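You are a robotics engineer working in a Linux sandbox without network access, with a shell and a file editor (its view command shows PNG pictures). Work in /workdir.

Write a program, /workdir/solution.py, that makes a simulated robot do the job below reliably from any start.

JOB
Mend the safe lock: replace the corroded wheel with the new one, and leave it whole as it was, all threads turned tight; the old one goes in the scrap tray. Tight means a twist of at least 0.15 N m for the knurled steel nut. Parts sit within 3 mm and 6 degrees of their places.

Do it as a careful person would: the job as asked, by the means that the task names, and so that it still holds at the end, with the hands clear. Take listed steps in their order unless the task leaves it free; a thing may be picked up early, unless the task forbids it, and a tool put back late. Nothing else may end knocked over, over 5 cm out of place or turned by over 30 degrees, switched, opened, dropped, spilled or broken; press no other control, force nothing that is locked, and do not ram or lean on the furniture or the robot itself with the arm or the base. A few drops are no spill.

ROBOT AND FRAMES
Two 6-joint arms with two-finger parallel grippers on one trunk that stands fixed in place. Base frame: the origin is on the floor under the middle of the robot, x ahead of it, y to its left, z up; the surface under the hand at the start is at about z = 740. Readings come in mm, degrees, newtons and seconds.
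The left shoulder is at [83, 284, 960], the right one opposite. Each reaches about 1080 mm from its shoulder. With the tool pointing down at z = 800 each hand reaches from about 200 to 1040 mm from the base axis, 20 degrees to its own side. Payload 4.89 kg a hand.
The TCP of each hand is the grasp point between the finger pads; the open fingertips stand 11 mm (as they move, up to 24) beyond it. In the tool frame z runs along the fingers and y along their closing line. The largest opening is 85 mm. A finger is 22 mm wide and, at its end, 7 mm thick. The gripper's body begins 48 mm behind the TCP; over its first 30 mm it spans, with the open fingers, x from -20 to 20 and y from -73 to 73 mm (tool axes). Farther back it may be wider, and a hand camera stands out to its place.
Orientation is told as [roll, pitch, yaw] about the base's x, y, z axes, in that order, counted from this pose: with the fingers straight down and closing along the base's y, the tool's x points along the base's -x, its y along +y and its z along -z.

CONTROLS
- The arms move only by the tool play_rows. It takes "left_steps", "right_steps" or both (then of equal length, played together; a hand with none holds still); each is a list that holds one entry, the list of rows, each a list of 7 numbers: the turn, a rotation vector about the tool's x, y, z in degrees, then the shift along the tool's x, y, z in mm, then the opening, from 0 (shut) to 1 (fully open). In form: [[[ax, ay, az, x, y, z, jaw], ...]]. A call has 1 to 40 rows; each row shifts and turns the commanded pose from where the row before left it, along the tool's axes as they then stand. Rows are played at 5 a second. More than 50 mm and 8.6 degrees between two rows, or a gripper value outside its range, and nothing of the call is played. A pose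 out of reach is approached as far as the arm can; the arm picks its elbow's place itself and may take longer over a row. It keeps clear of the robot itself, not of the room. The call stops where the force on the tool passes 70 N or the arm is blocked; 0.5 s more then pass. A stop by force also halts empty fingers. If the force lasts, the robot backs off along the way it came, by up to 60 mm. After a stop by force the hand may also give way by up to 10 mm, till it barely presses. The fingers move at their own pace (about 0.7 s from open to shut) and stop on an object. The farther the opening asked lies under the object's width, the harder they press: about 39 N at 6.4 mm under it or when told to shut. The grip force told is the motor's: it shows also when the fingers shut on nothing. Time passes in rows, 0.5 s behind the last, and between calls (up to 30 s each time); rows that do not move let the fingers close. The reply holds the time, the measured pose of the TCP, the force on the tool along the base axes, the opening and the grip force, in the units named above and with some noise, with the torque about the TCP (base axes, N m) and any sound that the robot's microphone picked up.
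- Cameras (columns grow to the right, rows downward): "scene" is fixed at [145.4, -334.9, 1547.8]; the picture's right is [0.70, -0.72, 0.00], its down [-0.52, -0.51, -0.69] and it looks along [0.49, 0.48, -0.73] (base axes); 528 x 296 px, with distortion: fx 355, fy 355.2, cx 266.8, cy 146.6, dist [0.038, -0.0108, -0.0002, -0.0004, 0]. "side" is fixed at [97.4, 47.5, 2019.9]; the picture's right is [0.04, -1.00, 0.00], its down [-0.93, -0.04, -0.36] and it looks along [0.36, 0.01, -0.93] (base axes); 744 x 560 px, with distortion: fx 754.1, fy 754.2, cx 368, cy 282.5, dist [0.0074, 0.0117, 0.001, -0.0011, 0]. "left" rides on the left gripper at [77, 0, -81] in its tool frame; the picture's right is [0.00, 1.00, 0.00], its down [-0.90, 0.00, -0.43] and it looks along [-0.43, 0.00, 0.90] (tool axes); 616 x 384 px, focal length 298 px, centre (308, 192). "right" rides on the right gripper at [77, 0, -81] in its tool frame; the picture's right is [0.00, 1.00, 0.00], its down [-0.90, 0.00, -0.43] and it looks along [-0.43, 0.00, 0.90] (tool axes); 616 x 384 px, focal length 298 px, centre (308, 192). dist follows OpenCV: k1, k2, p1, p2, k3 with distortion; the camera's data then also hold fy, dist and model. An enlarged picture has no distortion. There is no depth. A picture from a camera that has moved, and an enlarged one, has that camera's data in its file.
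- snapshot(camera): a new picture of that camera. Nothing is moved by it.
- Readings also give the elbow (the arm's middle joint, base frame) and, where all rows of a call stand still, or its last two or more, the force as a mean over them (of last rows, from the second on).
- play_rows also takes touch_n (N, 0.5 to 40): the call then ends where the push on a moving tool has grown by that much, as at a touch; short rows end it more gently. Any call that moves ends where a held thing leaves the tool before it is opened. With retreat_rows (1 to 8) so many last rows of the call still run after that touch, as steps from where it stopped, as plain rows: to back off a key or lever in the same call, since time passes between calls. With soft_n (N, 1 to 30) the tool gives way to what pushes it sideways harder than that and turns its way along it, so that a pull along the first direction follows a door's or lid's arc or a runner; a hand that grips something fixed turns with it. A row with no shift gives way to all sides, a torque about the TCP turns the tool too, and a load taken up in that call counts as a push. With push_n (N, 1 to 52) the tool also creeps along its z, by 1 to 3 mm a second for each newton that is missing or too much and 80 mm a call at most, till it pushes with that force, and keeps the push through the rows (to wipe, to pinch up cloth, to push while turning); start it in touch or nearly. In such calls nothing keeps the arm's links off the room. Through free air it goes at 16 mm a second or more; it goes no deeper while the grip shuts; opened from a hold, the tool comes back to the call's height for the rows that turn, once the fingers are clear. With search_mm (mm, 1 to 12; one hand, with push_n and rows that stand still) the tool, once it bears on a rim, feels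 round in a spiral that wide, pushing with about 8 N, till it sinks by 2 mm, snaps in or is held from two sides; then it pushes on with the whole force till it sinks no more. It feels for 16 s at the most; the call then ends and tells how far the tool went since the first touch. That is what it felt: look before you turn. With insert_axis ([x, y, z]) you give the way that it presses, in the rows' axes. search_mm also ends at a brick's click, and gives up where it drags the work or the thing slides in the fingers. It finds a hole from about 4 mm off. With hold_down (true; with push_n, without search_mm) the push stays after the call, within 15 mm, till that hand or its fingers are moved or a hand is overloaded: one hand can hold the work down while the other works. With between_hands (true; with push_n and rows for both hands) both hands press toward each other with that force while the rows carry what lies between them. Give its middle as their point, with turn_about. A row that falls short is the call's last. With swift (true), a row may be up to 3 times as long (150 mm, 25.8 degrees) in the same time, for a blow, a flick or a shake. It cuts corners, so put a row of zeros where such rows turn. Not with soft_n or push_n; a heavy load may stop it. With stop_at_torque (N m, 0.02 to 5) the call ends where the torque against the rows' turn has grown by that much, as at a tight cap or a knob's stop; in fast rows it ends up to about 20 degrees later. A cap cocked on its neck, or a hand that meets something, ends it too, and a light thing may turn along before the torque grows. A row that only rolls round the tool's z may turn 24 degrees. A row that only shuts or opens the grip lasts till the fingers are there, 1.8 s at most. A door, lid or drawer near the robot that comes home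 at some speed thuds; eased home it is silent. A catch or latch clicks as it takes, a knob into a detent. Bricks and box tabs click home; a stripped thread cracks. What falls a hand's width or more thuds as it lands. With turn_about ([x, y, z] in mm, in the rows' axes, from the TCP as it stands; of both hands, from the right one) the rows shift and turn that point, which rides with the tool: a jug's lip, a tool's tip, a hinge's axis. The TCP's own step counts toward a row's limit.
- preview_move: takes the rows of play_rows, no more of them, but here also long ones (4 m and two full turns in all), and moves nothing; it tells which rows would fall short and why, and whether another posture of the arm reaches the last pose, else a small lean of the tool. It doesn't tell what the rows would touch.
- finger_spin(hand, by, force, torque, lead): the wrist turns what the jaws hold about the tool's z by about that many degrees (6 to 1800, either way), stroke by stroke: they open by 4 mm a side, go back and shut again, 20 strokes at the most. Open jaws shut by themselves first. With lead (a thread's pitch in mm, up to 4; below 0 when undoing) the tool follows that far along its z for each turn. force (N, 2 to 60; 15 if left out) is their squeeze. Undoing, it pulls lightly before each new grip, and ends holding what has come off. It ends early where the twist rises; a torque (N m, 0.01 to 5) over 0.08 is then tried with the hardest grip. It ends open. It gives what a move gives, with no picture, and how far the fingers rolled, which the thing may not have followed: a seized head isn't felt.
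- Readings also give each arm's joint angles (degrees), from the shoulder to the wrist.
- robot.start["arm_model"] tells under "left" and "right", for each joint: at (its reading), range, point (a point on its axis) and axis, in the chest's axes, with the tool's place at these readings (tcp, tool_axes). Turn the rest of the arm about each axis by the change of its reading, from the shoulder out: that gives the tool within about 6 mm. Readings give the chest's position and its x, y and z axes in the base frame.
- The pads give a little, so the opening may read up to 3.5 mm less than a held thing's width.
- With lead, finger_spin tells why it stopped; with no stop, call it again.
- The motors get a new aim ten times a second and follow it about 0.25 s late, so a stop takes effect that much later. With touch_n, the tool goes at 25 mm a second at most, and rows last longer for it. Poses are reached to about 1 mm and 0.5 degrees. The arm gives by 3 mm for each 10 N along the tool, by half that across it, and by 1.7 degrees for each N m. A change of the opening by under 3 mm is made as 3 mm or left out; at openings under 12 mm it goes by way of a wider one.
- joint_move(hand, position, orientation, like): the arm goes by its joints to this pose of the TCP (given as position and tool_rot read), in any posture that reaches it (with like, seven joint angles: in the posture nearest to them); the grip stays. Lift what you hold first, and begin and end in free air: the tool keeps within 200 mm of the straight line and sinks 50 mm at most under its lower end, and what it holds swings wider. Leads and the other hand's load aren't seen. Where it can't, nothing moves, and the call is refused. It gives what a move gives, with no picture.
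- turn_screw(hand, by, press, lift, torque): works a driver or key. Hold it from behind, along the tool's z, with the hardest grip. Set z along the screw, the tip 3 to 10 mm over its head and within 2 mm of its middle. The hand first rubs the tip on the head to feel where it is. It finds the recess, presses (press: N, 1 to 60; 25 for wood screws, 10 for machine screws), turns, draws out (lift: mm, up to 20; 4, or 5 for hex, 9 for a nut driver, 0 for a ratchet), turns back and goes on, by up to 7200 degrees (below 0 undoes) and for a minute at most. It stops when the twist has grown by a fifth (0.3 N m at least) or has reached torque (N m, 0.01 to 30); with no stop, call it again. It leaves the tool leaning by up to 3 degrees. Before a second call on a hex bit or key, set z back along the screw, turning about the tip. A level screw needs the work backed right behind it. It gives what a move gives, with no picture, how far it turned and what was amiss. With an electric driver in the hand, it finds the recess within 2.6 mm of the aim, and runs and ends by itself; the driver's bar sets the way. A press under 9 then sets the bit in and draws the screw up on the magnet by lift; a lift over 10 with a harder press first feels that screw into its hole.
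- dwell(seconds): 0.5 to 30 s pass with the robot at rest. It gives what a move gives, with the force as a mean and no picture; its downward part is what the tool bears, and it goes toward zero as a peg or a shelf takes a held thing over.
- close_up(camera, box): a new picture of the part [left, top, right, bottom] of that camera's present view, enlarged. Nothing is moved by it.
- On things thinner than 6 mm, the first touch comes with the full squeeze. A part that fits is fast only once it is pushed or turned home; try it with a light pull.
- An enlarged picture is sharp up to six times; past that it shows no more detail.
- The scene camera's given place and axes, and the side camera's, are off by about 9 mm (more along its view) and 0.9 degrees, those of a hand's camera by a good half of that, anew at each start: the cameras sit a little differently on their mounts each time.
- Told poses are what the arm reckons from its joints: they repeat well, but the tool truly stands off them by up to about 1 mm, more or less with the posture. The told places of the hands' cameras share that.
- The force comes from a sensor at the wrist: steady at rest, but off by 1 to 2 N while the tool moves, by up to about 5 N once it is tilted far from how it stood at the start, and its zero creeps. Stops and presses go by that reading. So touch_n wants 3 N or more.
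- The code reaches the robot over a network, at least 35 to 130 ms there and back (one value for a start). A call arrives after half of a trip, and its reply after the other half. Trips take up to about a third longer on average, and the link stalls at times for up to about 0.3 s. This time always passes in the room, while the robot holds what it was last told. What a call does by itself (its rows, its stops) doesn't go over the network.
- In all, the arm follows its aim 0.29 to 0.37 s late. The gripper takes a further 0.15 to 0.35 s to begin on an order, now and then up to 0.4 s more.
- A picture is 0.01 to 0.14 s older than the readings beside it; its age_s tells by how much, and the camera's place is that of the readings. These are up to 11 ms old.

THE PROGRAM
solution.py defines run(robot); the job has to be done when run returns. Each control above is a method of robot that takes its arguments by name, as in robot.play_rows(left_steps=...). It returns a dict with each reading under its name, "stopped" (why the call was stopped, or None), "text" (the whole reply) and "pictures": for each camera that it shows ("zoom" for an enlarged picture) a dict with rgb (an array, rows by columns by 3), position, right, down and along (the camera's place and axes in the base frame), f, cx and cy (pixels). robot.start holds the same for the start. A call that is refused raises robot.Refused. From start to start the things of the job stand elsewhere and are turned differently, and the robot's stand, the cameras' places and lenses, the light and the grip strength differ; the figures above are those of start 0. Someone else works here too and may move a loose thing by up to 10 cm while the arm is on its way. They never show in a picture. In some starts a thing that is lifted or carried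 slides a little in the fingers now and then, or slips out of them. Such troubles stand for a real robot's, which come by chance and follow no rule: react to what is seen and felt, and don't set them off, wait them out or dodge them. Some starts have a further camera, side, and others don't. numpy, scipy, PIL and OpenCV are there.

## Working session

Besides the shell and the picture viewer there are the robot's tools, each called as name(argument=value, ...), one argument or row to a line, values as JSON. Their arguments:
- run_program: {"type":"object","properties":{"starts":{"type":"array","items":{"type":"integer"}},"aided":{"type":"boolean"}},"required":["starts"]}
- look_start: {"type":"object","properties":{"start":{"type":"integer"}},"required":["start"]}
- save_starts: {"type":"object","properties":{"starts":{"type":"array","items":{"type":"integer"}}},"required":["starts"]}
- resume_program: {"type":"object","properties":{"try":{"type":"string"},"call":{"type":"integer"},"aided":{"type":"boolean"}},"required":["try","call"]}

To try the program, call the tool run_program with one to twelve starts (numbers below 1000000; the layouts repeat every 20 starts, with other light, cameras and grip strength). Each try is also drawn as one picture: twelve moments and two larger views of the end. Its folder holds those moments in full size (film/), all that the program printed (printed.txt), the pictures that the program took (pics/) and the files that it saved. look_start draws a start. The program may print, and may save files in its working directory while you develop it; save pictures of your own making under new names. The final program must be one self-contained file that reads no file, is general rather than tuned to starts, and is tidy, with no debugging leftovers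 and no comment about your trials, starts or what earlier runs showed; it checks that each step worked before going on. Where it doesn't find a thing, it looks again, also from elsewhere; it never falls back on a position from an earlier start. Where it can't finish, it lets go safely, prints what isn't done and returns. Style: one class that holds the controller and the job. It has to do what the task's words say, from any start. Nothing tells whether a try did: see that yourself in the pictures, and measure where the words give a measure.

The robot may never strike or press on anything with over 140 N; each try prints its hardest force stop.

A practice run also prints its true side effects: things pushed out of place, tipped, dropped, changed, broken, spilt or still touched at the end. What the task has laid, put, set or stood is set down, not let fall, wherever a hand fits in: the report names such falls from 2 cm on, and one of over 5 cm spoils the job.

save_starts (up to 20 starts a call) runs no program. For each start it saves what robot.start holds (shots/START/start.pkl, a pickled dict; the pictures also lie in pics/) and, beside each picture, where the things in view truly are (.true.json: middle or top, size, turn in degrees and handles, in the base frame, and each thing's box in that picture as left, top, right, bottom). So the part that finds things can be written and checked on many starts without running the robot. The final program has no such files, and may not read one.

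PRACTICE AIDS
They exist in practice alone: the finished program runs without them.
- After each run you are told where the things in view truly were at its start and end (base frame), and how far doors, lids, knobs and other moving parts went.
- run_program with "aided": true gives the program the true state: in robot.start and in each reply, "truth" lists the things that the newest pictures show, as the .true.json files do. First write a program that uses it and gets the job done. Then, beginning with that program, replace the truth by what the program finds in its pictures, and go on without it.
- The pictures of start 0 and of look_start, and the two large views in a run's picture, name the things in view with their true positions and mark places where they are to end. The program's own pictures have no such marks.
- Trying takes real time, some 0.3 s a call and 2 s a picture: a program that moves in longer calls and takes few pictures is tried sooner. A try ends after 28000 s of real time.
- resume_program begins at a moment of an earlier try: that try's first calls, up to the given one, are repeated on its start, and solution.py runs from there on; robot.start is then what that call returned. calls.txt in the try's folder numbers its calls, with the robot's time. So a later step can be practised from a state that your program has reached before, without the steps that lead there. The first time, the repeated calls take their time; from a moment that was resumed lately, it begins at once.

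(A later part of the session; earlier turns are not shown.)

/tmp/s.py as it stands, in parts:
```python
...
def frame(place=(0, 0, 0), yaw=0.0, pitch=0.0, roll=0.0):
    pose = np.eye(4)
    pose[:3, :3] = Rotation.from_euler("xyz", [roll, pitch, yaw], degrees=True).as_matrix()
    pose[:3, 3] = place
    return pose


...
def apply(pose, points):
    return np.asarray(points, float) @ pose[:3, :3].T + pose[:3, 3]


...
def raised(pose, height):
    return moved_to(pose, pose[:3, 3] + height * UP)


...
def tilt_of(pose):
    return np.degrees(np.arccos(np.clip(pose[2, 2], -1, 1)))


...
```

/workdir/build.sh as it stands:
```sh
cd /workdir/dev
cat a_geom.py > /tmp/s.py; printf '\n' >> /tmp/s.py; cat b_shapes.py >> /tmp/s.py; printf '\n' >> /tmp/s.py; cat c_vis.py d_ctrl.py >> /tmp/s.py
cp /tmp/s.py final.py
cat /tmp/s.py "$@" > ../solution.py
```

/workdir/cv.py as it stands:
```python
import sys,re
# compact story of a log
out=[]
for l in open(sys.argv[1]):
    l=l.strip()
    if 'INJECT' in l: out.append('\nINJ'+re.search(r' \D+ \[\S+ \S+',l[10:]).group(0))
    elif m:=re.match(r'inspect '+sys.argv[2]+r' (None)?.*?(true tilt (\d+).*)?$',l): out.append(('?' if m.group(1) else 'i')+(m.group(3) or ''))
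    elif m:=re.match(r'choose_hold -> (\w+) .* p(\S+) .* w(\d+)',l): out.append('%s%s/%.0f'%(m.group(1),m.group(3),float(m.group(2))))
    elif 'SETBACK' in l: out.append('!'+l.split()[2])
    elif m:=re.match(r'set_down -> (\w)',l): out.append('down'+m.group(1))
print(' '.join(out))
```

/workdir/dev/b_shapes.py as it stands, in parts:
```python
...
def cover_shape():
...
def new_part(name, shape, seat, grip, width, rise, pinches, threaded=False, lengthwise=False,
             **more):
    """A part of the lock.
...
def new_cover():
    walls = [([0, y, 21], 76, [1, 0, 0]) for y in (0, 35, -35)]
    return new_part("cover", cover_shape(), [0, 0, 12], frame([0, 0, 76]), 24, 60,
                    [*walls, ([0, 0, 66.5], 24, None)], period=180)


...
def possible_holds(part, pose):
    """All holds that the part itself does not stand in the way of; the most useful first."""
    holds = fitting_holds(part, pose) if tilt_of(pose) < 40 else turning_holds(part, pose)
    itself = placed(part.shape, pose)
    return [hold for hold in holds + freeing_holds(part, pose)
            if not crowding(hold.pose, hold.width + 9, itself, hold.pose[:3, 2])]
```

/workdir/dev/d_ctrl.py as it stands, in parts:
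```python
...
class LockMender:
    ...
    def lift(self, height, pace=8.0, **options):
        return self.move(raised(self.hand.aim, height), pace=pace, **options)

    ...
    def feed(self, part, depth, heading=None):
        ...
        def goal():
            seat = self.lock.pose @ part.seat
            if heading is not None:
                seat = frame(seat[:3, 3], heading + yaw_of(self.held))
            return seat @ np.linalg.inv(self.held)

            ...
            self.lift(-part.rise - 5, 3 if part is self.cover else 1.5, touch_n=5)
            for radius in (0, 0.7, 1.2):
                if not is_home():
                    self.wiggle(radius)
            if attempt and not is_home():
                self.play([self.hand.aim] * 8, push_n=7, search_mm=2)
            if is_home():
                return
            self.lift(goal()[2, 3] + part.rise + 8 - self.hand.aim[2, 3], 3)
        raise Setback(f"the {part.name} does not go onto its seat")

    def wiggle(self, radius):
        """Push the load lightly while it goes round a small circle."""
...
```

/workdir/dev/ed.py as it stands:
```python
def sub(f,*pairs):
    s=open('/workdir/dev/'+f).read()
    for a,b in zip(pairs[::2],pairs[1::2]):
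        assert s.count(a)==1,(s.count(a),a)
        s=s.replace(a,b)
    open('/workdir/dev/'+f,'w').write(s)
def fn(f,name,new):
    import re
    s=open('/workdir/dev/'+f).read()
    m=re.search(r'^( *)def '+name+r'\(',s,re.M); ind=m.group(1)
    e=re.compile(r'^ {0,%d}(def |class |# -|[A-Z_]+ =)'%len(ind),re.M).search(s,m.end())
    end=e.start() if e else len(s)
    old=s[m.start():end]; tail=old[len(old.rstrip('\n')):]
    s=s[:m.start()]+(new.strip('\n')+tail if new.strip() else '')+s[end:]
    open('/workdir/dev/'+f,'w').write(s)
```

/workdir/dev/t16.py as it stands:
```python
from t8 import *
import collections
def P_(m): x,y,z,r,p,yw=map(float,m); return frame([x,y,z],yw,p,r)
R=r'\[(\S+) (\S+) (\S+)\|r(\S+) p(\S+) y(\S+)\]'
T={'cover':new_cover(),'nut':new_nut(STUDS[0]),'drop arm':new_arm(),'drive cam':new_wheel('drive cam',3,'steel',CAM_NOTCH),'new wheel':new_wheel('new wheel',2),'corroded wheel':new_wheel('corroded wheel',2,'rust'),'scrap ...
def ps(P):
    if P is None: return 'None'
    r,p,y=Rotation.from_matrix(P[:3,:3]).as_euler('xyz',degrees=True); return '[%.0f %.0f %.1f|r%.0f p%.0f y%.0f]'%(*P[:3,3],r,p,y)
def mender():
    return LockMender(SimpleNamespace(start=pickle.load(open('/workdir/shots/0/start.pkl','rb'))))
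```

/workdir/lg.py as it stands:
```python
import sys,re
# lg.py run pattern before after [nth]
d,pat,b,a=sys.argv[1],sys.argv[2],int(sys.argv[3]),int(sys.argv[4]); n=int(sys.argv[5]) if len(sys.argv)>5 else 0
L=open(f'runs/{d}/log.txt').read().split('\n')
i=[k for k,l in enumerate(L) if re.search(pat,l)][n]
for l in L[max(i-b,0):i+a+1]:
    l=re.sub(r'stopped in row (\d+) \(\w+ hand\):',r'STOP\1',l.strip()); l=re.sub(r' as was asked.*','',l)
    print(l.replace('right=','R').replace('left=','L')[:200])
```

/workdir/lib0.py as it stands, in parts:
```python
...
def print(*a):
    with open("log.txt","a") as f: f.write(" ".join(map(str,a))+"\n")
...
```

run_program(
  starts=[0,2,3,6],
  aided=true,
)

```text
start 0: the program ran to its end; ended at 1216 s after 599 calls; force stops 0; side effects: none; picture: runs/025_start0/film.png
truly, at the start (base frame, mm): wheel middle [512.0, 248.0, 761.0], turned -107.0 degrees; safe lock cover middle [635.0, 20.0, 784.0], turned -90.0 degrees; knurled steel nut middle [662.0, 62.0, 809.0], turned -90.0 degrees; knurled steel nut middle [608.0, -22.0, 809.0], turned -90.0 degrees; scrap top [546.0, -200.0, 744.0], turned -65.0 degrees; scrap tray middle [546.0, -200.0, 752.0], turned -65.0 degrees; safe lock parts board middle [596.0, 301.0, 748.0], turned -107.0 degrees; safe lock plate middle [635.0, 20.0, 775.0], turned -90.0 degrees; safe lock leaflet middle [865.0, 20.0, 873.0], turned -90.0 degrees
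truly, at the end (base frame, mm): wheel middle [635.0, 34.0, 759.0], turned -90.0 degrees; wheel middle [635.0, 34.0, 768.0], turned -90.0 degrees; wheel middle [512.0, 248.0, 761.0], turned -107.0 degrees; drive cam middle [635.0, 34.0, 786.0], turned -94.0 degrees; blue drop arm middle [650.0, 2.0, 790.0], turned -89.0 degrees; safe lock cover middle [635.0, 20.0, 784.0], turned -90.0 degrees; knurled steel nut middle [526.0, 92.0, 746.0], turned -110.0 degrees; knurled steel nut middle [513.0, 7.0, 746.0], turned -177.0 degrees; corroded wheel middle [634.0, 34.0, 777.0], turned -90.0 degrees; scrap top [546.0, -200.0, 744.0], turned -65.0 degrees; safe lock plate middle [634.0, 20.0, 775.0], turned -90.0 degrees; safe lock leaflet middle [865.0, 20.0, 873.0], turned -90.0 degrees; scrap tray middle [546.0, -200.0, 752.0], turned -65.0 degrees; safe lock parts board middle [596.0, 301.0, 748.0], turned -107.0 degrees
Starting the step anew: the nut slipped out of the fingers.
Starting the step anew: the cover slipped out of the fingers.
Starting the step anew: the cover slipped out of the fingers.
Starting the step anew: the cover slipped out of the fingers.
Starting the step anew: the cover slipped out of the fingers.
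Starting the step anew: the cover slipped out of the fingers.
Starting the step anew: the cover slipped out of the fingers.
Starting the step anew: the cover slipped out of the fingers.
Starting the step anew: the cover slipped out of the fingers.
The lock is mended and shut, and the corroded wheel lies in the scrap tray.

start 2: the program ran to its end; ended at 1957 s after 828 calls; force stops 1, the hardest at 71 N; side effects: none; picture: runs/025_start2/film.png
truly, at the start (base frame, mm): wheel middle [541.0, 236.0, 761.0], turned -89.0 degrees; safe lock cover middle [685.0, 70.0, 784.0], turned -90.0 degrees; knurled steel nut middle [712.0, 112.0, 809.0], turned -90.0 degrees; knurled steel nut middle [658.0, 28.0, 809.0], turned -90.0 degrees; scrap top [675.0, -123.0, 744.0], turned -127.0 degrees; safe lock parts board middle [605.0, 313.0, 748.0], turned -89.0 degrees; scrap tray middle [675.0, -123.0, 752.0], turned -127.0 degrees; safe lock leaflet middle [897.0, 112.0, 873.0], turned -86.0 degrees; safe lock plate middle [685.0, 70.0, 775.0], turned -90.0 degrees
truly, at the end (base frame, mm): wheel middle [541.0, 236.0, 761.0], turned -89.0 degrees; drive cam middle [692.0, 91.0, 786.0], turned -96.0 degrees; blue drop arm middle [702.0, 57.0, 790.0], turned -95.0 degrees; safe lock cover middle [691.0, 78.0, 784.0], turned -99.0 degrees; knurled steel nut middle [533.0, 8.0, 746.0], turned -61.0 degrees; knurled steel nut middle [506.0, 88.0, 746.0], turned -72.0 degrees; scrap top [675.0, -123.0, 744.0], turned -127.0 degrees; safe lock plate middle [690.0, 77.0, 775.0], turned -99.0 degrees; scrap tray middle [675.0, -123.0, 752.0], turned -127.0 degrees; safe lock leaflet middle [897.0, 112.0, 873.0], turned -86.0 degrees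; safe lock parts board middle [605.0, 313.0, 748.0], turned -89.0 degrees
Starting the step anew: the cover slipped out of the fingers.
Starting the step anew: the fingers missed the cover.
Starting the step anew: the fingers missed the cover.
Starting the step anew: the cover slipped out of the fingers.
Starting the step anew: the cover slipped out of the fingers.
Starting the step anew: the cover slipped out of the fingers.
Starting the step anew: the fingers missed the cover.
Starting the step anew: the fingers missed the cover.
Starting the step anew: the cover slipped out of the fingers.
Starting the step anew: the cover slipped out of the fingers.
Starting the step anew: the fingers missed the cover.
Starting the step anew: the fingers missed the cover.
The lock is mended and shut, and the corroded wheel lies in the scrap tray.

start 3: the program ran to its end; ended at 1904 s after 715 calls; force stops 0; side effects: none; picture: runs/025_start3/film.png
truly, at the start (base frame, mm): wheel middle [587.0, 176.0, 761.0], turned -92.0 degrees; safe lock cover middle [735.0, -30.0, 784.0], turned -90.0 degrees; knurled steel nut middle [762.0, 12.0, 809.0], turned -90.0 degrees; knurled steel nut middle [708.0, -72.0, 809.0], turned -90.0 degrees; scrap top [721.0, -190.0, 744.0], turned -110.0 degrees; safe lock parts board middle [655.0, 248.0, 748.0], turned -92.0 degrees; scrap tray middle [721.0, -190.0, 752.0], turned -110.0 degrees; safe lock plate middle [735.0, -30.0, 775.0], turned -90.0 degrees
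truly, at the end (base frame, mm): wheel middle [735.0, -17.0, 759.0], turned -90.0 degrees; wheel middle [735.0, -17.0, 768.0], turned -90.0 degrees; wheel middle [587.0, 176.0, 761.0], turned -92.0 degrees; drive cam middle [735.0, -17.0, 786.0], turned -89.0 degrees; blue drop arm middle [750.0, -49.0, 790.0], turned -89.0 degrees; safe lock cover middle [505.0, -77.0, 772.0], turned 86.0 degrees; knurled steel nut middle [612.0, -123.0, 746.0], turned 20.0 degrees; knurled steel nut middle [627.0, -36.0, 746.0], turned -95.0 degrees; corroded wheel middle [735.0, -17.0, 777.0], turned -90.0 degrees; scrap top [721.0, -190.0, 744.0], turned -110.0 degrees; safe lock parts board middle [655.0, 248.0, 748.0], turned -92.0 degrees; scrap tray middle [721.0, -190.0, 752.0], turned -110.0 degrees
Starting the step anew: the cover slipped out of the fingers.
Starting the step anew: the cover slipped out of the fingers.
Starting the step anew: the cover slipped out of the fingers.
Starting the step anew: the cover does not go onto its seat.
Starting the step anew: the cover does not go onto its seat.
Starting the step anew: the cover does not go onto its seat.
Starting the step anew: the cover does not go onto its seat.
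Starting the step anew: the cover does not go onto its seat.
The job is not done: the cover does not go onto its seat. Not in the lock: nut, nut, cover, new wheel.

start 6: the program ran to its end; ended at 1315 s after 664 calls; force stops 0; side effects: none; picture: runs/025_start6/film.png
truly, at the start (base frame, mm): wheel middle [593.0, 223.0, 761.0], turned -90.0 degrees; safe lock cover middle [735.0, 20.0, 784.0], turned -90.0 degrees; knurled steel nut middle [762.0, 62.0, 809.0], turned -90.0 degrees; knurled steel nut middle [708.0, -22.0, 809.0], turned -90.0 degrees; scrap top [705.0, -237.0, 744.0], turned -121.0 degrees; safe lock parts board middle [658.0, 297.0, 748.0], turned -90.0 degrees; scrap tray middle [705.0, -237.0, 752.0], turned -121.0 degrees; safe lock plate middle [735.0, 20.0, 775.0], turned -90.0 degrees; safe lock leaflet middle [952.0, -3.0, 873.0], turned -87.0 degrees
truly, at the end (base frame, mm): wheel middle [734.0, 33.0, 759.0], turned -89.0 degrees; wheel middle [734.0, 34.0, 768.0], turned -89.0 degrees; wheel middle [593.0, 223.0, 761.0], turned -90.0 degrees; drive cam middle [734.0, 33.0, 786.0], turned -90.0 degrees; blue drop arm middle [750.0, 2.0, 790.0], turned -87.0 degrees; safe lock cover middle [735.0, 20.0, 784.0], turned -89.0 degrees; knurled steel nut middle [624.0, 92.0, 746.0], turned -115.0 degrees; knurled steel nut middle [564.0, 27.0, 746.0], turned -119.0 degrees; corroded wheel middle [734.0, 34.0, 777.0], turned -89.0 degrees; scrap top [705.0, -237.0, 744.0], turned -121.0 degrees; safe lock plate middle [735.0, 19.0, 775.0], turned -89.0 degrees; safe lock leaflet middle [952.0, -3.0, 873.0], turned -87.0 degrees; scrap tray middle [705.0, -237.0, 752.0], turned -121.0 degrees;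 safe lock parts board middle [658.0, 297.0, 748.0], turned -90.0 degrees
Starting the step anew: the cover slipped out of the fingers.
Starting the step anew: the cover slipped out of the fingers.
Starting the step anew: the cover slipped out of the fingers.
Starting the step anew: the cover slipped out of the fingers.
Starting the step anew: the cover slipped out of the fingers.
Starting the step anew: the cover slipped out of the fingers.
Starting the step anew: the cover slipped out of the fingers.
Starting the step anew: the cover slipped out of the fingers.
The lock is mended and shut, and the corroded wheel lies in the scrap tray.
```

```bash
cd /workdir && for s in 0 2 3 6; do echo "== $s"; python cv.py runs/025_start$s/log.txt cover | cut -c1-420; done; grep -n "inspect cover\|cross cover" runs/025_start3/log.txt | cut -c1-190 | head -24
```

```text
== 0
fit22/0 !set_down fit22/0 downT fit22/-0 downT fit24/-0 
INJ cover [-77.9 -31.6 !set_down ?0 i0 fit24/0 !set_down ?10 i10 fit24/-10 downT i0 fit24/-0 
INJ cover [-26.1 -10.6 !feed ?5 i5 fit24/-0 i0 fit24/-0 
INJ cover [-26.2 -9.4 !set_down ?39 i39 fit24/-39 downT i0 fit24/-0 
INJ cover [-77.4 -31.1 !feed ?90 i90 turn24/-33 downT i0 fit24/0 i0 fit24/-0 
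INJ cover [-51.3 -20.9 !set_down ?0 i0 fit24/-0 downT i0 fit24/-0 
INJ cover [-51.0 -21.4 !feed ?53 i53 turn24/-33 !pick i39 fit24/-39 i0
== 2
fit22/0 downT fit22/0 downT fit24/0 
INJ cover [-86.4 -18.7 !set_down ?73 i73 turn24/-33 !pick ?75 i75 free51/0 !pick ?90 i90 free50/0 downT i90 turn24/-33 downT ?0 i0 fit24/0 
INJ cover [-20.9 -4.3 !feed ?6 i6 fit24/-5 i0 fit24/0 
INJ cover [-49.3 -19.9 !set_down ?11 i11 fit24/-11 downT i0 fit24/0 
INJ cover [-50.1 -20.1 !feed ?46 i46 turn24/-33 !pick i44 turn24/-33 !pick i44 turn24/0 downT i0 fit24/-0 i0 fit24/0 
INJ cover [-74.5 -30.1 !set_down ?0 i0 fit24/0 downT i0 fit24/0 
INJ cover [-50.5 -19.8 !feed ?44 i44 turn24/-33 !pick i45 turn24/-33 !pick i44 turn24/0 downT i0 fit24/-0 i0
== 3
fit22/0 downT fit22/-0 downT fit24/-0 
INJ cover [-86.3 -17.2 !set_down ?7 i7 fit24/-0 ?0 i0 fit24/0 downT i0 fit24/0 
INJ cover [-56.1 -12.0 !feed ?180 i180 turn76/-33 downT i90 turn76/-33 !set_down ?0 i0 fit24/-0 !feed downT i0 fit24/-0 !feed downT i0 fit24/0 !feed downT i0 fit24/0 !feed downT i0 fit24/0 !feed downT i0 fit24/0 !feed downT
== 6
fit22/0 downT fit22/-0 downT fit24/-0 
INJ cover [-61.9 -51.2 !set_down ?0 i0 fit24/-0 downT i0 fit24/-0 ?0 i0 fit24/-0 
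INJ cover [-51.2 -19.6 !feed ?39 i39 fit24/-39 i0 fit24/-0 
INJ cover [-62.4 -50.4 !set_down ?0 i0 fit24/-0 downT i0 fit24/-0 
INJ cover [-62.6 -50.4 !feed ?152 i152 turn76/-29 downT i90 turn76/-33 downT i0 fit24/0 i0 fit24/-0 
INJ cover [-21.0 -17.3 !set_down ?90 i90 turn24/-33 !set_down ?90 i90 turn24/-33 !set_down ?10 i10 fit24/-10 downT i0 fit24/-0 
INJ cover [-41.2 -33.0 !feed ?180 i180 turn76/-33 downT i90 turn76/-33 downT i0 fit24/0 i0
248:     inspect cover None err [27.6  4.8 61.1] true tilt 7 yaw -6.0
270:     cross cover [591.4 -63.5 8.3|r-7.5 p-0.3 y-5.6] err [-0.4 -0.3  1. ] true tilt 7 yaw -6.0
279:     inspect cover [591.6 -63.3 7.0|r-7.3 p-0.0 y-5.6] err [-0.  -0.2 -0.3] true tilt 7 yaw -6.0
294:     inspect cover None err [ -2.  -38.2   6.7] true tilt 0 yaw -5.0
315:     cross cover [594.1 -21.5 1.6|r0.2 p0.2 y175.5] err [ 0.  -0.4  1.6] true tilt 0 yaw -5.0
324:     inspect cover [594.1 -21.6 0.1|r-0.3 p0.0 y-4.5] err [ 0.1 -0.4  0.1] true tilt 0 yaw -5.0
361:     inspect cover [505.4 -78.9 0.1|r0.0 p0.0 y0.1] err [-0.6  0.1  0.1] true tilt 0 yaw 0.0
402:     inspect cover None err [110.9   9.2  79. ] true tilt 180 yaw -2.0
421:     cross cover [595.1 -45.8 65.0|r179.9 p-0.1 y178.6] err [0.  0.3 1. ] true tilt 180 yaw -2.0
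430:     inspect cover [595.2 -45.8 64.3|r-180.0 p0.1 y-1.4] err [0.1 0.2 0.3] true tilt 180 yaw -2.0
464:     inspect cover [497.3 -48.4 51.9|r-89.2 p-0.2 y-165.5] err [ 0.3 -0.3 -0.7] true tilt 90 yaw 230.0
503:     inspect cover None err [  3.6 -57.1  90.8] true tilt 0 yaw 56.0
524:     cross cover [499.7 -21.2 1.6|r-0.1 p-0.2 y-123.6] [499.7 -21.2 1.6|r0.1 p0.2 y56.4] err [-1.2 -0.1  1.6] true tilt 0 yaw 56.0
533:     inspect cover [500.3 -20.8 0.1|r-0.0 p-0.1 y-123.6] err [-0.6  0.3  0.1] true tilt 0 yaw 56.0
629:     inspect cover [506.0 19.2 0.1|r0.2 p-0.0 y-2.0] err [-0.   0.1  0.1] true tilt 0 yaw 178.0
725:     inspect cover [505.0 20.3 -0.1|r0.3 p0.0 y-1.0] err [ 0.   0.2 -0.1] true tilt 0 yaw 179.0
821:     inspect cover [505.2 17.9 0.2|r0.0 p0.0 y-0.6] err [ 0.2 -0.2  0.2] true tilt 0 yaw 179.0
917:     inspect cover [505.2 -77.0 0.2|r-0.0 p0.0 y1.2] err [-0.7  0.   0.2] true tilt 0 yaw 181.0
1013:     inspect cover [505.0 -77.4 0.0|r0.0 p0.0 y-2.7] err [-0.  -0.4  0. ] true tilt 0 yaw 177.0
```

```bash
cd /workdir && grep -n -i "70 N\|passed\|blocked" runs/025_start2/log.txt | cut -c1-220 | head; python lg.py 025_start2 "70 N|passed" 14 4 | cut -c1-200
```

```text
743:        c317 left=1 t899 [658.3 40.9 79.8|r-0.1 p-32.9 y-175.9] F 5.0 3.4 11.7 Tz 0.0 w 8.8 27.8 stops so far: 1, the hardest at 71 N stopped in row 1 (left hand): the force on the tool passed its limit at 71 
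rec #104 cover 0.77 [585.7 38.6 37.5|r2.6 p73.4 y4.8] n=9 0.4s
rec #105 cover 0.77 [585.8 36.8 37.7|r-4.2 p73.1 y-2.2] n=9 0.4s
rec #104 cover 0.62 [585.9 38.3 37.3|r-4.2 p73.2 y-2.2] n=1 0.1s
rec #105 cover 0.77 [585.8 36.8 37.7|r-4.2 p73.1 y-2.2] n=1 0.1s
rec #104 cover 0.50 [633.6 39.2 49.8|r175.7 p73.1 y-2.3] n=1 0.1s
rec #105 cover 0.67 [633.4 38.6 51.8|r175.8 p73.1 y-2.2] n=1 0.1s
inspect cover [586.5 37.3 36.2|r-6.9 p72.5 y-4.8] err [ 1.   0.6 -0.2] true tilt 73 yaw 2.0
CHOOSE_HOLD cover
choose_hold -> turn [656.2 40.3 74.9|r0.0 p-33.0 y-177.6] w24
c312 L31 t892 [670.7 40.7 122.4|r0.0 p-32.9 y-177.8] F 1.6 0.4 0.6 Tz 0.05 w 33.6 0.0
c313 L5 touch_n=8 t894 [670.9 40.7 97.8|r-0.1 p-32.9 y-177.8] F 1.3 0.3 0.7 Tz 0.04 w 33.6 0.1
rec #106 cover 0.55 [586.7 36.1 36.1|r-6.8 p72.5 y-3.3] n=1 0.1s
c315 L1 t895 [670.4 41.9 96.1|r0.0 p-33.1 y-176.0] F 0.9 0.4 0.9 Tz 0.03 w 33.6 0.1
c316 L11 touch_n=4 t898 [656.2 40.6 74.4|r0.1 p-33.1 y-175.9] F 1.4 0.6 0.5 Tz 0.05 w 33.6 0.1
c317 L1 t899 [658.3 40.9 79.8|r-0.1 p-32.9 y-175.9] F 5.0 3.4 11.7 Tz 0.0 w 8.8 27.8 stops so far: 1, the hardest at 71 N STOP1 the force on the tool passed its limit at 71
c318 L1 t901 [658.4 40.9 79.8|r-0.1 p-32.9 y-175.9] F 1.5 0.3 0.6 Tz 0.03 w 32.8 0.1 stops so far: 1, the hardest at 71 N
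!!! SETBACK pick the fingers missed the cover
RECOVER
c319 L1 t902 [658.4 40.9 79.8|r-0.1 p-32.9 y-175.9] F 1.5 0.3 0.6 Tz 0.03 w 38.9 0.0 stops so far: 1, the hardest at 71 N
```

```bash
cd /workdir/dev && python - <<'E'
from ed import *
sub('b_shapes.py','''    return new_part("cover", cover_shape(), [0, 0, 12], frame([0, 0, 76]), 24, 60,
                    [*walls, ([0, 0, 66.5], 24, None)], period=180)''',
'''    knob = [([0, 0, z], 24, None) for z in (57.5, 60, 62)]
    return new_part("cover", cover_shape(), [0, 0, 12], frame([0, 0, 76]), 24, 60,
                    walls + knob, period=180)''')
sub('d_ctrl.py','''            self.lift(goal()[2, 3] + part.rise + 8 - self.hand.aim[2, 3], 3)
        raise''','''            self.lift(goal()[2, 3] + part.rise + 8 - self.hand.aim[2, 3], 3)
        if part is self.cover:  # it looks the same both ways round, but clears the bolt in one only
            self.held = self.held @ frame(yaw=180)
        raise''')
E
cd .. && find runs -name "*.pkl" -delete; sh build.sh e_dev.py x_cover.py && cd dev && cat > t19.py <<'E'
from t16 import *
t=T['cover']
def rest(t,turn): return raised(turn,-apply(turn,t.shape.points)[:,2].min())
for p in (41,45,50,55,62,73,82,90,100,110):
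    P=rest(t,frame(yaw=17,pitch=p))
    print(p,[(round(tilt_of(h.pose)),round(apply(np.linalg.inv(P)@h.pose,[0,0,-24.2])[2])) for h in possible_holds(t,P) if h.purpose=='turn'])
E
python t19.py
```

```text
41 [(33, 52), (33, 54), (33, 56), (0, 56), (0, 58)]
45 [(33, 52), (33, 54), (33, 56), (0, 56), (0, 58)]
50 [(33, 51), (33, 54), (33, 56), (0, 57), (0, 59)]
55 [(33, 53), (33, 55), (0, 57), (0, 59)]
62 [(33, 53), (33, 55), (0, 58), (0, 60)]
73 [(33, 55), (0, 59), (0, 61)]
82 [(0, 59), (0, 61)]
90 []
100 []
110 []
```

run_program(
  starts=[2,3,6,9],
  aided=true,
)

```text
start 2: the program ran to its end; ended at 640 s after 334 calls; force stops 0; side effects: sl cover is still touched; picture: runs/026_start2/film.png
truly, at the start (base frame, mm): wheel middle [541.0, 236.0, 761.0], turned -89.0 degrees; safe lock cover middle [685.0, 70.0, 784.0], turned -90.0 degrees; knurled steel nut middle [712.0, 112.0, 809.0], turned -90.0 degrees; knurled steel nut middle [658.0, 28.0, 809.0], turned -90.0 degrees; scrap top [675.0, -123.0, 744.0], turned -127.0 degrees; safe lock parts board middle [605.0, 313.0, 748.0], turned -89.0 degrees; scrap tray middle [675.0, -123.0, 752.0], turned -127.0 degrees; safe lock leaflet middle [897.0, 112.0, 873.0], turned -86.0 degrees; safe lock plate middle [685.0, 70.0, 775.0], turned -90.0 degrees
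truly, at the end (base frame, mm): 
Starting the step anew: the cover slipped out of the fingers.
Starting the step anew: the cover slipped out of the fingers.
Starting the step anew: the lock was not seen where it was expected.
Starting the step anew: the cover slipped out of the fingers.
Starting the step anew: there is no room to set the cover down.
Starting the step anew: play_rows was refused: 1.0305882352941176 is not a number from 0 to 1.
Starting the step anew: play_rows was refused: 1.0305882352941176 is not a number from 0 to 1.
Starting the step anew: play_rows was refused: 1.0305882352941176 is not a number from 0 to 1.
Starting the step anew: play_rows was refused: 1.0305882352941176 is not a number from 0 to 1.
Starting the step anew: play_rows was refused: 1.0305882352941176 is not a number from 0 to 1.
The job is not done: play_rows was refused: 1.0305882352941176 is not a number from 0 to 1. Not in the lock: nut, nut, cover, new wheel.
The hand stays where it is: play_rows was refused: 1.0305882352941176 is not a number from 0 to 1.

start 3: the program ran to its end; ended at 1803 s after 884 calls; force stops 0; side effects: none; picture: runs/026_start3/film.png
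truly, at the start (base frame, mm): wheel middle [587.0, 176.0, 761.0], turned -92.0 degrees; safe lock cover middle [735.0, -30.0, 784.0], turned -90.0 degrees; knurled steel nut middle [762.0, 12.0, 809.0], turned -90.0 degrees; knurled steel nut middle [708.0, -72.0, 809.0], turned -90.0 degrees; scrap top [721.0, -190.0, 744.0], turned -110.0 degrees; safe lock parts board middle [655.0, 248.0, 748.0], turned -92.0 degrees; scrap tray middle [721.0, -190.0, 752.0], turned -110.0 degrees; safe lock plate middle [735.0, -30.0, 775.0], turned -90.0 degrees
truly, at the end (base frame, mm): wheel middle [587.0, 176.0, 761.0], turned -92.0 degrees; safe lock cover middle [735.0, -30.0, 784.0], turned -90.0 degrees; knurled steel nut middle [625.0, 41.0, 746.0], turned -108.0 degrees; knurled steel nut middle [601.0, -17.0, 746.0], turned -100.0 degrees; scrap top [722.0, -192.0, 744.0], turned -110.0 degrees; safe lock plate middle [735.0, -30.0, 775.0], turned -90.0 degrees; scrap tray middle [722.0, -192.0, 752.0], turned -110.0 degrees; safe lock leaflet middle [971.0, -16.0, 873.0], turned -89.0 degrees; safe lock parts board middle [655.0, 248.0, 748.0], turned -92.0 degrees
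Starting the step anew: the cover slipped out of the fingers.
Starting the step anew: the cover slipped out of the fingers.
Starting the step anew: the cover slipped out of the fingers.
Starting the step anew: the cover slipped out of the fingers.
Starting the step anew: the cover slipped out of the fingers.
Starting the step anew: the cover slipped out of the fingers.
Starting the step anew: the cover could not be turned upright.
Starting the step anew: the cover slipped out of the fingers.
Starting the step anew: the cover slipped out of the fingers.
The lock is mended and shut, and the corroded wheel lies in the scrap tray.

start 6: the program ran to its end; ended at 1086 s after 575 calls; force stops 0; side effects: none; picture: runs/026_start6/film.png
truly, at the start (base frame, mm): wheel middle [593.0, 223.0, 761.0], turned -90.0 degrees; safe lock cover middle [735.0, 20.0, 784.0], turned -90.0 degrees; knurled steel nut middle [762.0, 62.0, 809.0], turned -90.0 degrees; knurled steel nut middle [708.0, -22.0, 809.0], turned -90.0 degrees; scrap top [705.0, -237.0, 744.0], turned -121.0 degrees; safe lock parts board middle [658.0, 297.0, 748.0], turned -90.0 degrees; scrap tray middle [705.0, -237.0, 752.0], turned -121.0 degrees; safe lock plate middle [735.0, 20.0, 775.0], turned -90.0 degrees; safe lock leaflet middle [952.0, -3.0, 873.0], turned -87.0 degrees
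truly, at the end (base frame, mm): wheel middle [735.0, 34.0, 759.0], turned -90.0 degrees; wheel middle [735.0, 35.0, 768.0], turned -90.0 degrees; wheel middle [593.0, 223.0, 761.0], turned -90.0 degrees; drive cam middle [736.0, 35.0, 786.0], turned -93.0 degrees; blue drop arm middle [751.0, 2.0, 790.0], turned -90.0 degrees; safe lock cover middle [736.0, 20.0, 784.0], turned -90.0 degrees; knurled steel nut middle [626.0, 91.0, 746.0], turned -114.0 degrees; knurled steel nut middle [586.0, 37.0, 746.0], turned -147.0 degrees; corroded wheel middle [735.0, 35.0, 777.0], turned -90.0 degrees; scrap top [705.0, -237.0, 744.0], turned -121.0 degrees; safe lock plate middle [735.0, 20.0, 775.0], turned -90.0 degrees; safe lock leaflet middle [952.0, -3.0, 873.0], turned -87.0 degrees; scrap tray middle [705.0, -237.0, 752.0], turned -121.0 degrees; safe lock parts board middle [658.0, 297.0, 748.0], turned -90.0 degrees
Starting the step anew: the cover slipped out of the fingers.
Starting the step anew: the cover slipped out of the fingers.
Starting the step anew: the cover slipped out of the fingers.
Starting the step anew: the cover slipped out of the fingers.
Starting the step anew: the cover slipped out of the fingers.
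Starting the step anew: the cover slipped out of the fingers.
The lock is mended and shut, and the corroded wheel lies in the scrap tray.

start 9: the program ran to its end; ended at 986 s after 472 calls; force stops 0; side effects: none; picture: runs/026_start9/film.png
truly, at the start (base frame, mm): wheel middle [563.0, 145.0, 761.0], turned -93.0 degrees; safe lock cover middle [685.0, -30.0, 784.0], turned -90.0 degrees; knurled steel nut middle [712.0, 12.0, 809.0], turned -90.0 degrees; knurled steel nut middle [658.0, -72.0, 809.0], turned -90.0 degrees; scrap top [665.0, -206.0, 744.0], turned -123.0 degrees; safe lock parts board middle [631.0, 217.0, 748.0], turned -93.0 degrees; scrap tray middle [665.0, -206.0, 752.0], turned -123.0 degrees; safe lock plate middle [685.0, -30.0, 775.0], turned -90.0 degrees
truly, at the end (base frame, mm): wheel middle [685.0, -16.0, 759.0], turned -90.0 degrees; wheel middle [685.0, -16.0, 768.0], turned -90.0 degrees; wheel middle [563.0, 145.0, 761.0], turned -93.0 degrees; drive cam middle [685.0, -16.0, 786.0], turned -87.0 degrees; blue drop arm middle [701.0, -49.0, 790.0], turned -93.0 degrees; safe lock cover middle [555.0, -32.0, 781.0], turned -95.0 degrees; knurled steel nut middle [574.0, 42.0, 746.0], turned -106.0 degrees; knurled steel nut middle [542.0, -26.0, 747.0], turned -88.0 degrees; corroded wheel middle [685.0, -16.0, 777.0], turned -90.0 degrees; scrap top [665.0, -206.0, 744.0], turned -123.0 degrees; safe lock parts board middle [631.0, 217.0, 748.0], turned -93.0 degrees; scrap tray middle [665.0, -206.0, 752.0], turned -123.0 degrees
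Starting the step anew: the cover slipped out of the fingers.
Starting the step anew: the cover slipped out of the fingers.
Starting the step anew: the cover slipped out of the fingers.
Starting the step anew: the cover slipped out of the fingers.
Starting the step anew: the cover lies out of reach.
Starting the step anew: the cover lies out of reach.
Starting the step anew: the cover lies out of reach.
Starting the step anew: the cover lies out of reach.
Starting the step anew: the cover lies out of reach.
Starting the step anew: the cover lies out of reach.
The job is not done: the cover lies out of reach. Not in the lock: nut, nut, cover, new wheel.
```

```bash
cd /workdir && for s in 2 3 9; do echo "== $s"; python cv.py runs/026_start$s/log.txt cover | cut -c1-520; done; python lg.py 026_start2 "no room to set" 48 6 | grep -v "^rec" | cut -c1-170; grep "inspect cover" runs/026_start9/log.txt | tail -2
```

```text
== 2
fit22/0 downT fit22/0 downT fit24/0 
INJ cover [-86.4 -18.8 !set_down ? i fit24/0 downT i fit24/0 
INJ cover [-57.6 -11.7 !feed ? i fit24/-39 downT !feed i fit24/0 i fit24/0 !pick i turn76/-33 i turn76/-33 
INJ cover [-26.6 -12.2 downF downF downF !set_aside !recover !recover !recover !recover !recover !recover !recover
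== 3
fit22/0 downT fit22/-0 downT fit24/-0 
INJ cover [-72.5 -45.7 !set_down ?7 i7 fit24/0 downT i0 fit24/0 ?0 i0 fit24/-0 
INJ cover [-53.5 -8.8 !feed ?44 i44 turn24/-33 downT i0 fit24/0 i0 fit24/0 !pick ?0 i0 fit24/0 
INJ cover [-73.7 -46.4 !set_down ?0 i0 fit24/-0 downT i0 fit24/-0 
INJ cover [-23.9 -15.2 !feed ?8 i8 fit24/-7 i0 fit24/0 
INJ cover [-48.5 -31.7 !set_down ?90 i90 free50/0 downT i90 free52/0 downT i90 free51/0 downT i90 free52/0 downT i90 free51/0 downT i90 free52/0 downT i90 free52/0 downT !pick_upright i90 free52/0 downT i90 free52/0 downT i90 free51/0 downT i90 free51/0 downT i90 free52/0 downT i90 free51/0 !set_down ?180 i180 turn76/-33 downT i90 turn76/-33 downT i0 fit24/0 
INJ cover [-57.5 -36.4 !feed ?29 i29 fit24/-25 i0
== 9
fit22/0 downT fit22/0 downT fit24/0 
INJ cover [-68.4 -40.0 !set_down ?7 i7 fit24/0 downT i0 fit24/-0 
INJ cover [-45.9 -26.6 !feed ?59 i59 turn24/-33 downT i0 fit24/-0 i0 fit24/0 
INJ cover [-67.6 -40.6 !set_down ?0 i0 fit24/0 downT i0 fit24/-0 
INJ cover [-44.7 -27.1 !feed ?127 i127 !choose_hold i127 !choose_hold i127 !choose_hold i127 !choose_hold i127 !choose_hold i127 !choose_hold i127 !choose_hold
TAKE_OUT cover
PICK cover
APPROACH cover
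LOCATE cover
c305 L6 t600 [693.8 121.2 173.6|r-0.1 p0.1 y-0.2] F -0.1 0.3 -0.1 Tz -0.01 w 85.3 0.1
c307 L6 t602 [693.9 20.0 172.8|r0.1 p0.1 y-0.2] F 0.2 0.8 -0.6 Tz -0.03 w 85.3 0.1
inspect cover [685.9 70.0 61.6|r-179.3 p0.1 y-0.5]
CHOOSE_HOLD cover
choose_hold -> turn [685.9 71.1 51.1|r-0.1 p-33.0 y-90.4] w76
c309 L20 t609 [686.0 86.5 117.8|r0.0 p-32.8 y-90.3] F 0.7 -0.3 0.2 Tz -0.15 w 85.3 0.0
c310 L9 touch_n=8 t611 [685.6 85.6 75.4|r-0.1 p-32.8 y-90.2] F 0.2 -0.1 0.7 Tz -0.09 w 85.3 0.0
LOCATE cover
c312 L21 t616 [694.5 120.6 137.6|r-0.2 p-0.1 y0.2] F -0.1 0.3 -0.5 Tz -0.04 w 85.3 0.0
c314 L6 t619 [694.0 20.2 137.5|r0.1 p0.0 y0.1] F 0.1 0.5 -0.3 Tz -0.01 w 85.3 0.1
inspect cover [686.0 69.8 61.6|r-179.9 p0.1 y-0.6]
CHOOSE_HOLD cover
choose_hold -> turn [685.9 70.7 51.1|r-0.2 p-33.0 y-90.5] w76
c316 L20 t625 [685.9 85.6 116.8|r0.1 p-33.1 y-91.0] F 0.2 0.2 -0.2 Tz -0.1 w 85.3 0.0
c317 L9 touch_n=8 t628 [686.1 85.5 74.4|r0.0 p-33.2 y-91.0] F 0.2 -0.1 0.7 Tz -0.1 w 85.3 0.1
c319 L1 t629 [685.8 85.5 73.4|r0.0 p-33.1 y-90.5] F 0.1 0.1 0.2 Tz -0.08 w 85.3 0.0
c320 L11 touch_n=4 t632 [685.8 70.0 51.3|r0.0 p-33.1 y-90.5] F 0.6 0.3 0.2 Tz -0.13 w 85.3 0.1
c321 L1 t634 [685.8 70.1 51.4|r-0.0 p-33.2 y-90.5] F 0.6 0.9 0.4 Tz -0.17 w 75.6 27.6
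c322 L4 touch_n=9 t636 [685.5 69.9 66.5|r0.0 p-33.1 y-90.5] F 0.4 0.0 -2.2 Tz -0.12 w 75.6 27.7
held [5.6 0.2 8.5|r-146.8 p0.0 y90.1]
SET_ASIDE cover
SET_DOWN [447.2 2.3 52.9|r0.0 p56.8 y-112.1] 13
c324 L9 t638 [659.4 63.0 141.1|r-0.3 p0.2 y-92.8] F 0.2 0.7 -2.5 Tz -0.04 w 75.6 28.2
!!! INJECT cover [-26.6 -12.2 149.4|r-146.8 p0.2 y-2.8] call 324
set_down -> False
SET_DOWN [492.9 -116.6 52.9|r0.0 p56.8 y-118.7] 13
set_down -> False
SET_DOWN [496.6 -203.2 62.0|r0.0 p0.0 y-124.6] 45
set_down -> False
!!! SETBACK set_aside there is no room to set the cover down
RECOVER
!!! SETBACK recover play_rows was refused: 1.0305882352941176 is not a number from 0 to 1
RECOVER
!!! SETBACK recover play_rows was refused: 1.0305882352941176 is not a number from 0 to 1
RECOVER
!!! SETBACK recover play_rows was refused: 1.0305882352941176 is not a number from 0 to 1
     inspect cover [579.8 -34.7 60.6|r-179.0 p-53.3 y173.9] err [-0.7 -0.5  0.4] true tilt 127 yaw -5.0
     inspect cover [580.4 -34.6 60.2|r-178.7 p-53.2 y173.4] err [-0.2 -0.4  0. ] true tilt 127 yaw -5.0
```

```bash
cd /workdir && python lg.py 026_start2 "SETBACK pick" 4 44 | grep -v "^c[0-9]" | cut -c1-150; grep -h "rec #.* cover .* n=1 " runs/026_start{3,6,9}/log.txt | awk '{print $2,$4}' | head -0
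```

```text
!!! SETBACK pick the cover slipped out of the fingers
RECOVER
LOCATE lock
rec #71 lock 0.13 [670.6 76.2 0.0|r-0.0 p0.0 y0.6] n=3 1.0s
rec #72 lock 0.16 [685.8 70.0 0.0|r-0.0 p-0.0 y-0.2] n=3 0.9s
inspect lock None
TAKE_OUT cover
PICK cover
APPROACH cover
LOCATE cover
rec #73 cover 0.44 [673.3 80.4 31.4|r3.6 p4.0 y0.7] n=9 0.4s
rec #74 cover 0.39 [673.4 60.7 30.8|r0.3 p4.1 y-0.6] n=9 0.4s
rec #73 cover 0.44 [673.3 80.4 31.4|r3.6 p4.0 y0.7] n=1 0.1s
rec #74 cover 0.34 [673.4 68.5 31.0|r3.6 p4.0 y0.7] n=1 0.1s
rec #73 cover 0.25 [683.6 70.4 72.7|r-176.4 p4.0 y0.7] n=1 0.1s
rec #74 cover 0.21 [683.9 66.3 71.2|r-176.4 p4.0 y0.6] n=1 0.1s
inspect cover [685.9 70.0 61.6|r-179.3 p0.1 y-0.5]
CHOOSE_HOLD cover
choose_hold -> turn [685.9 71.1 51.1|r-0.1 p-33.0 y-90.4] w76
rec #75 cover 0.42 [685.7 69.7 61.6|r-179.3 p0.0 y-0.5] n=1 0.1s
LOCATE cover
rec #76 cover 0.57 [685.9 70.3 61.8|r-179.7 p0.1 y-0.5] n=9 0.4s
rec #77 cover 0.59 [685.8 69.6 62.0|r179.7 p0.1 y-0.7] n=9 0.4s
rec #76 cover 0.55 [686.0 70.4 61.6|r179.8 p0.1 y-0.7] n=1 0.1s
rec #77 cover 0.59 [685.8 69.6 62.0|r179.7 p0.1 y-0.7] n=1 0.1s
rec #76 cover 0.25 [677.9 76.9 21.5|r-0.3 p0.1 y-0.7] n=1 0.1s
rec #77 cover 0.34 [680.5 69.5 19.7|r-0.3 p0.1 y-0.7] n=1 0.1s
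inspect cover [686.0 69.8 61.6|r-179.9 p0.1 y-0.6]
CHOOSE_HOLD cover
choose_hold -> turn [685.9 70.7 51.1|r-0.2 p-33.0 y-90.5] w76
rec #78 cover 0.48 [686.0 70.0 61.6|r180.0 p0.1 y-0.5] n=1 0.2s
```

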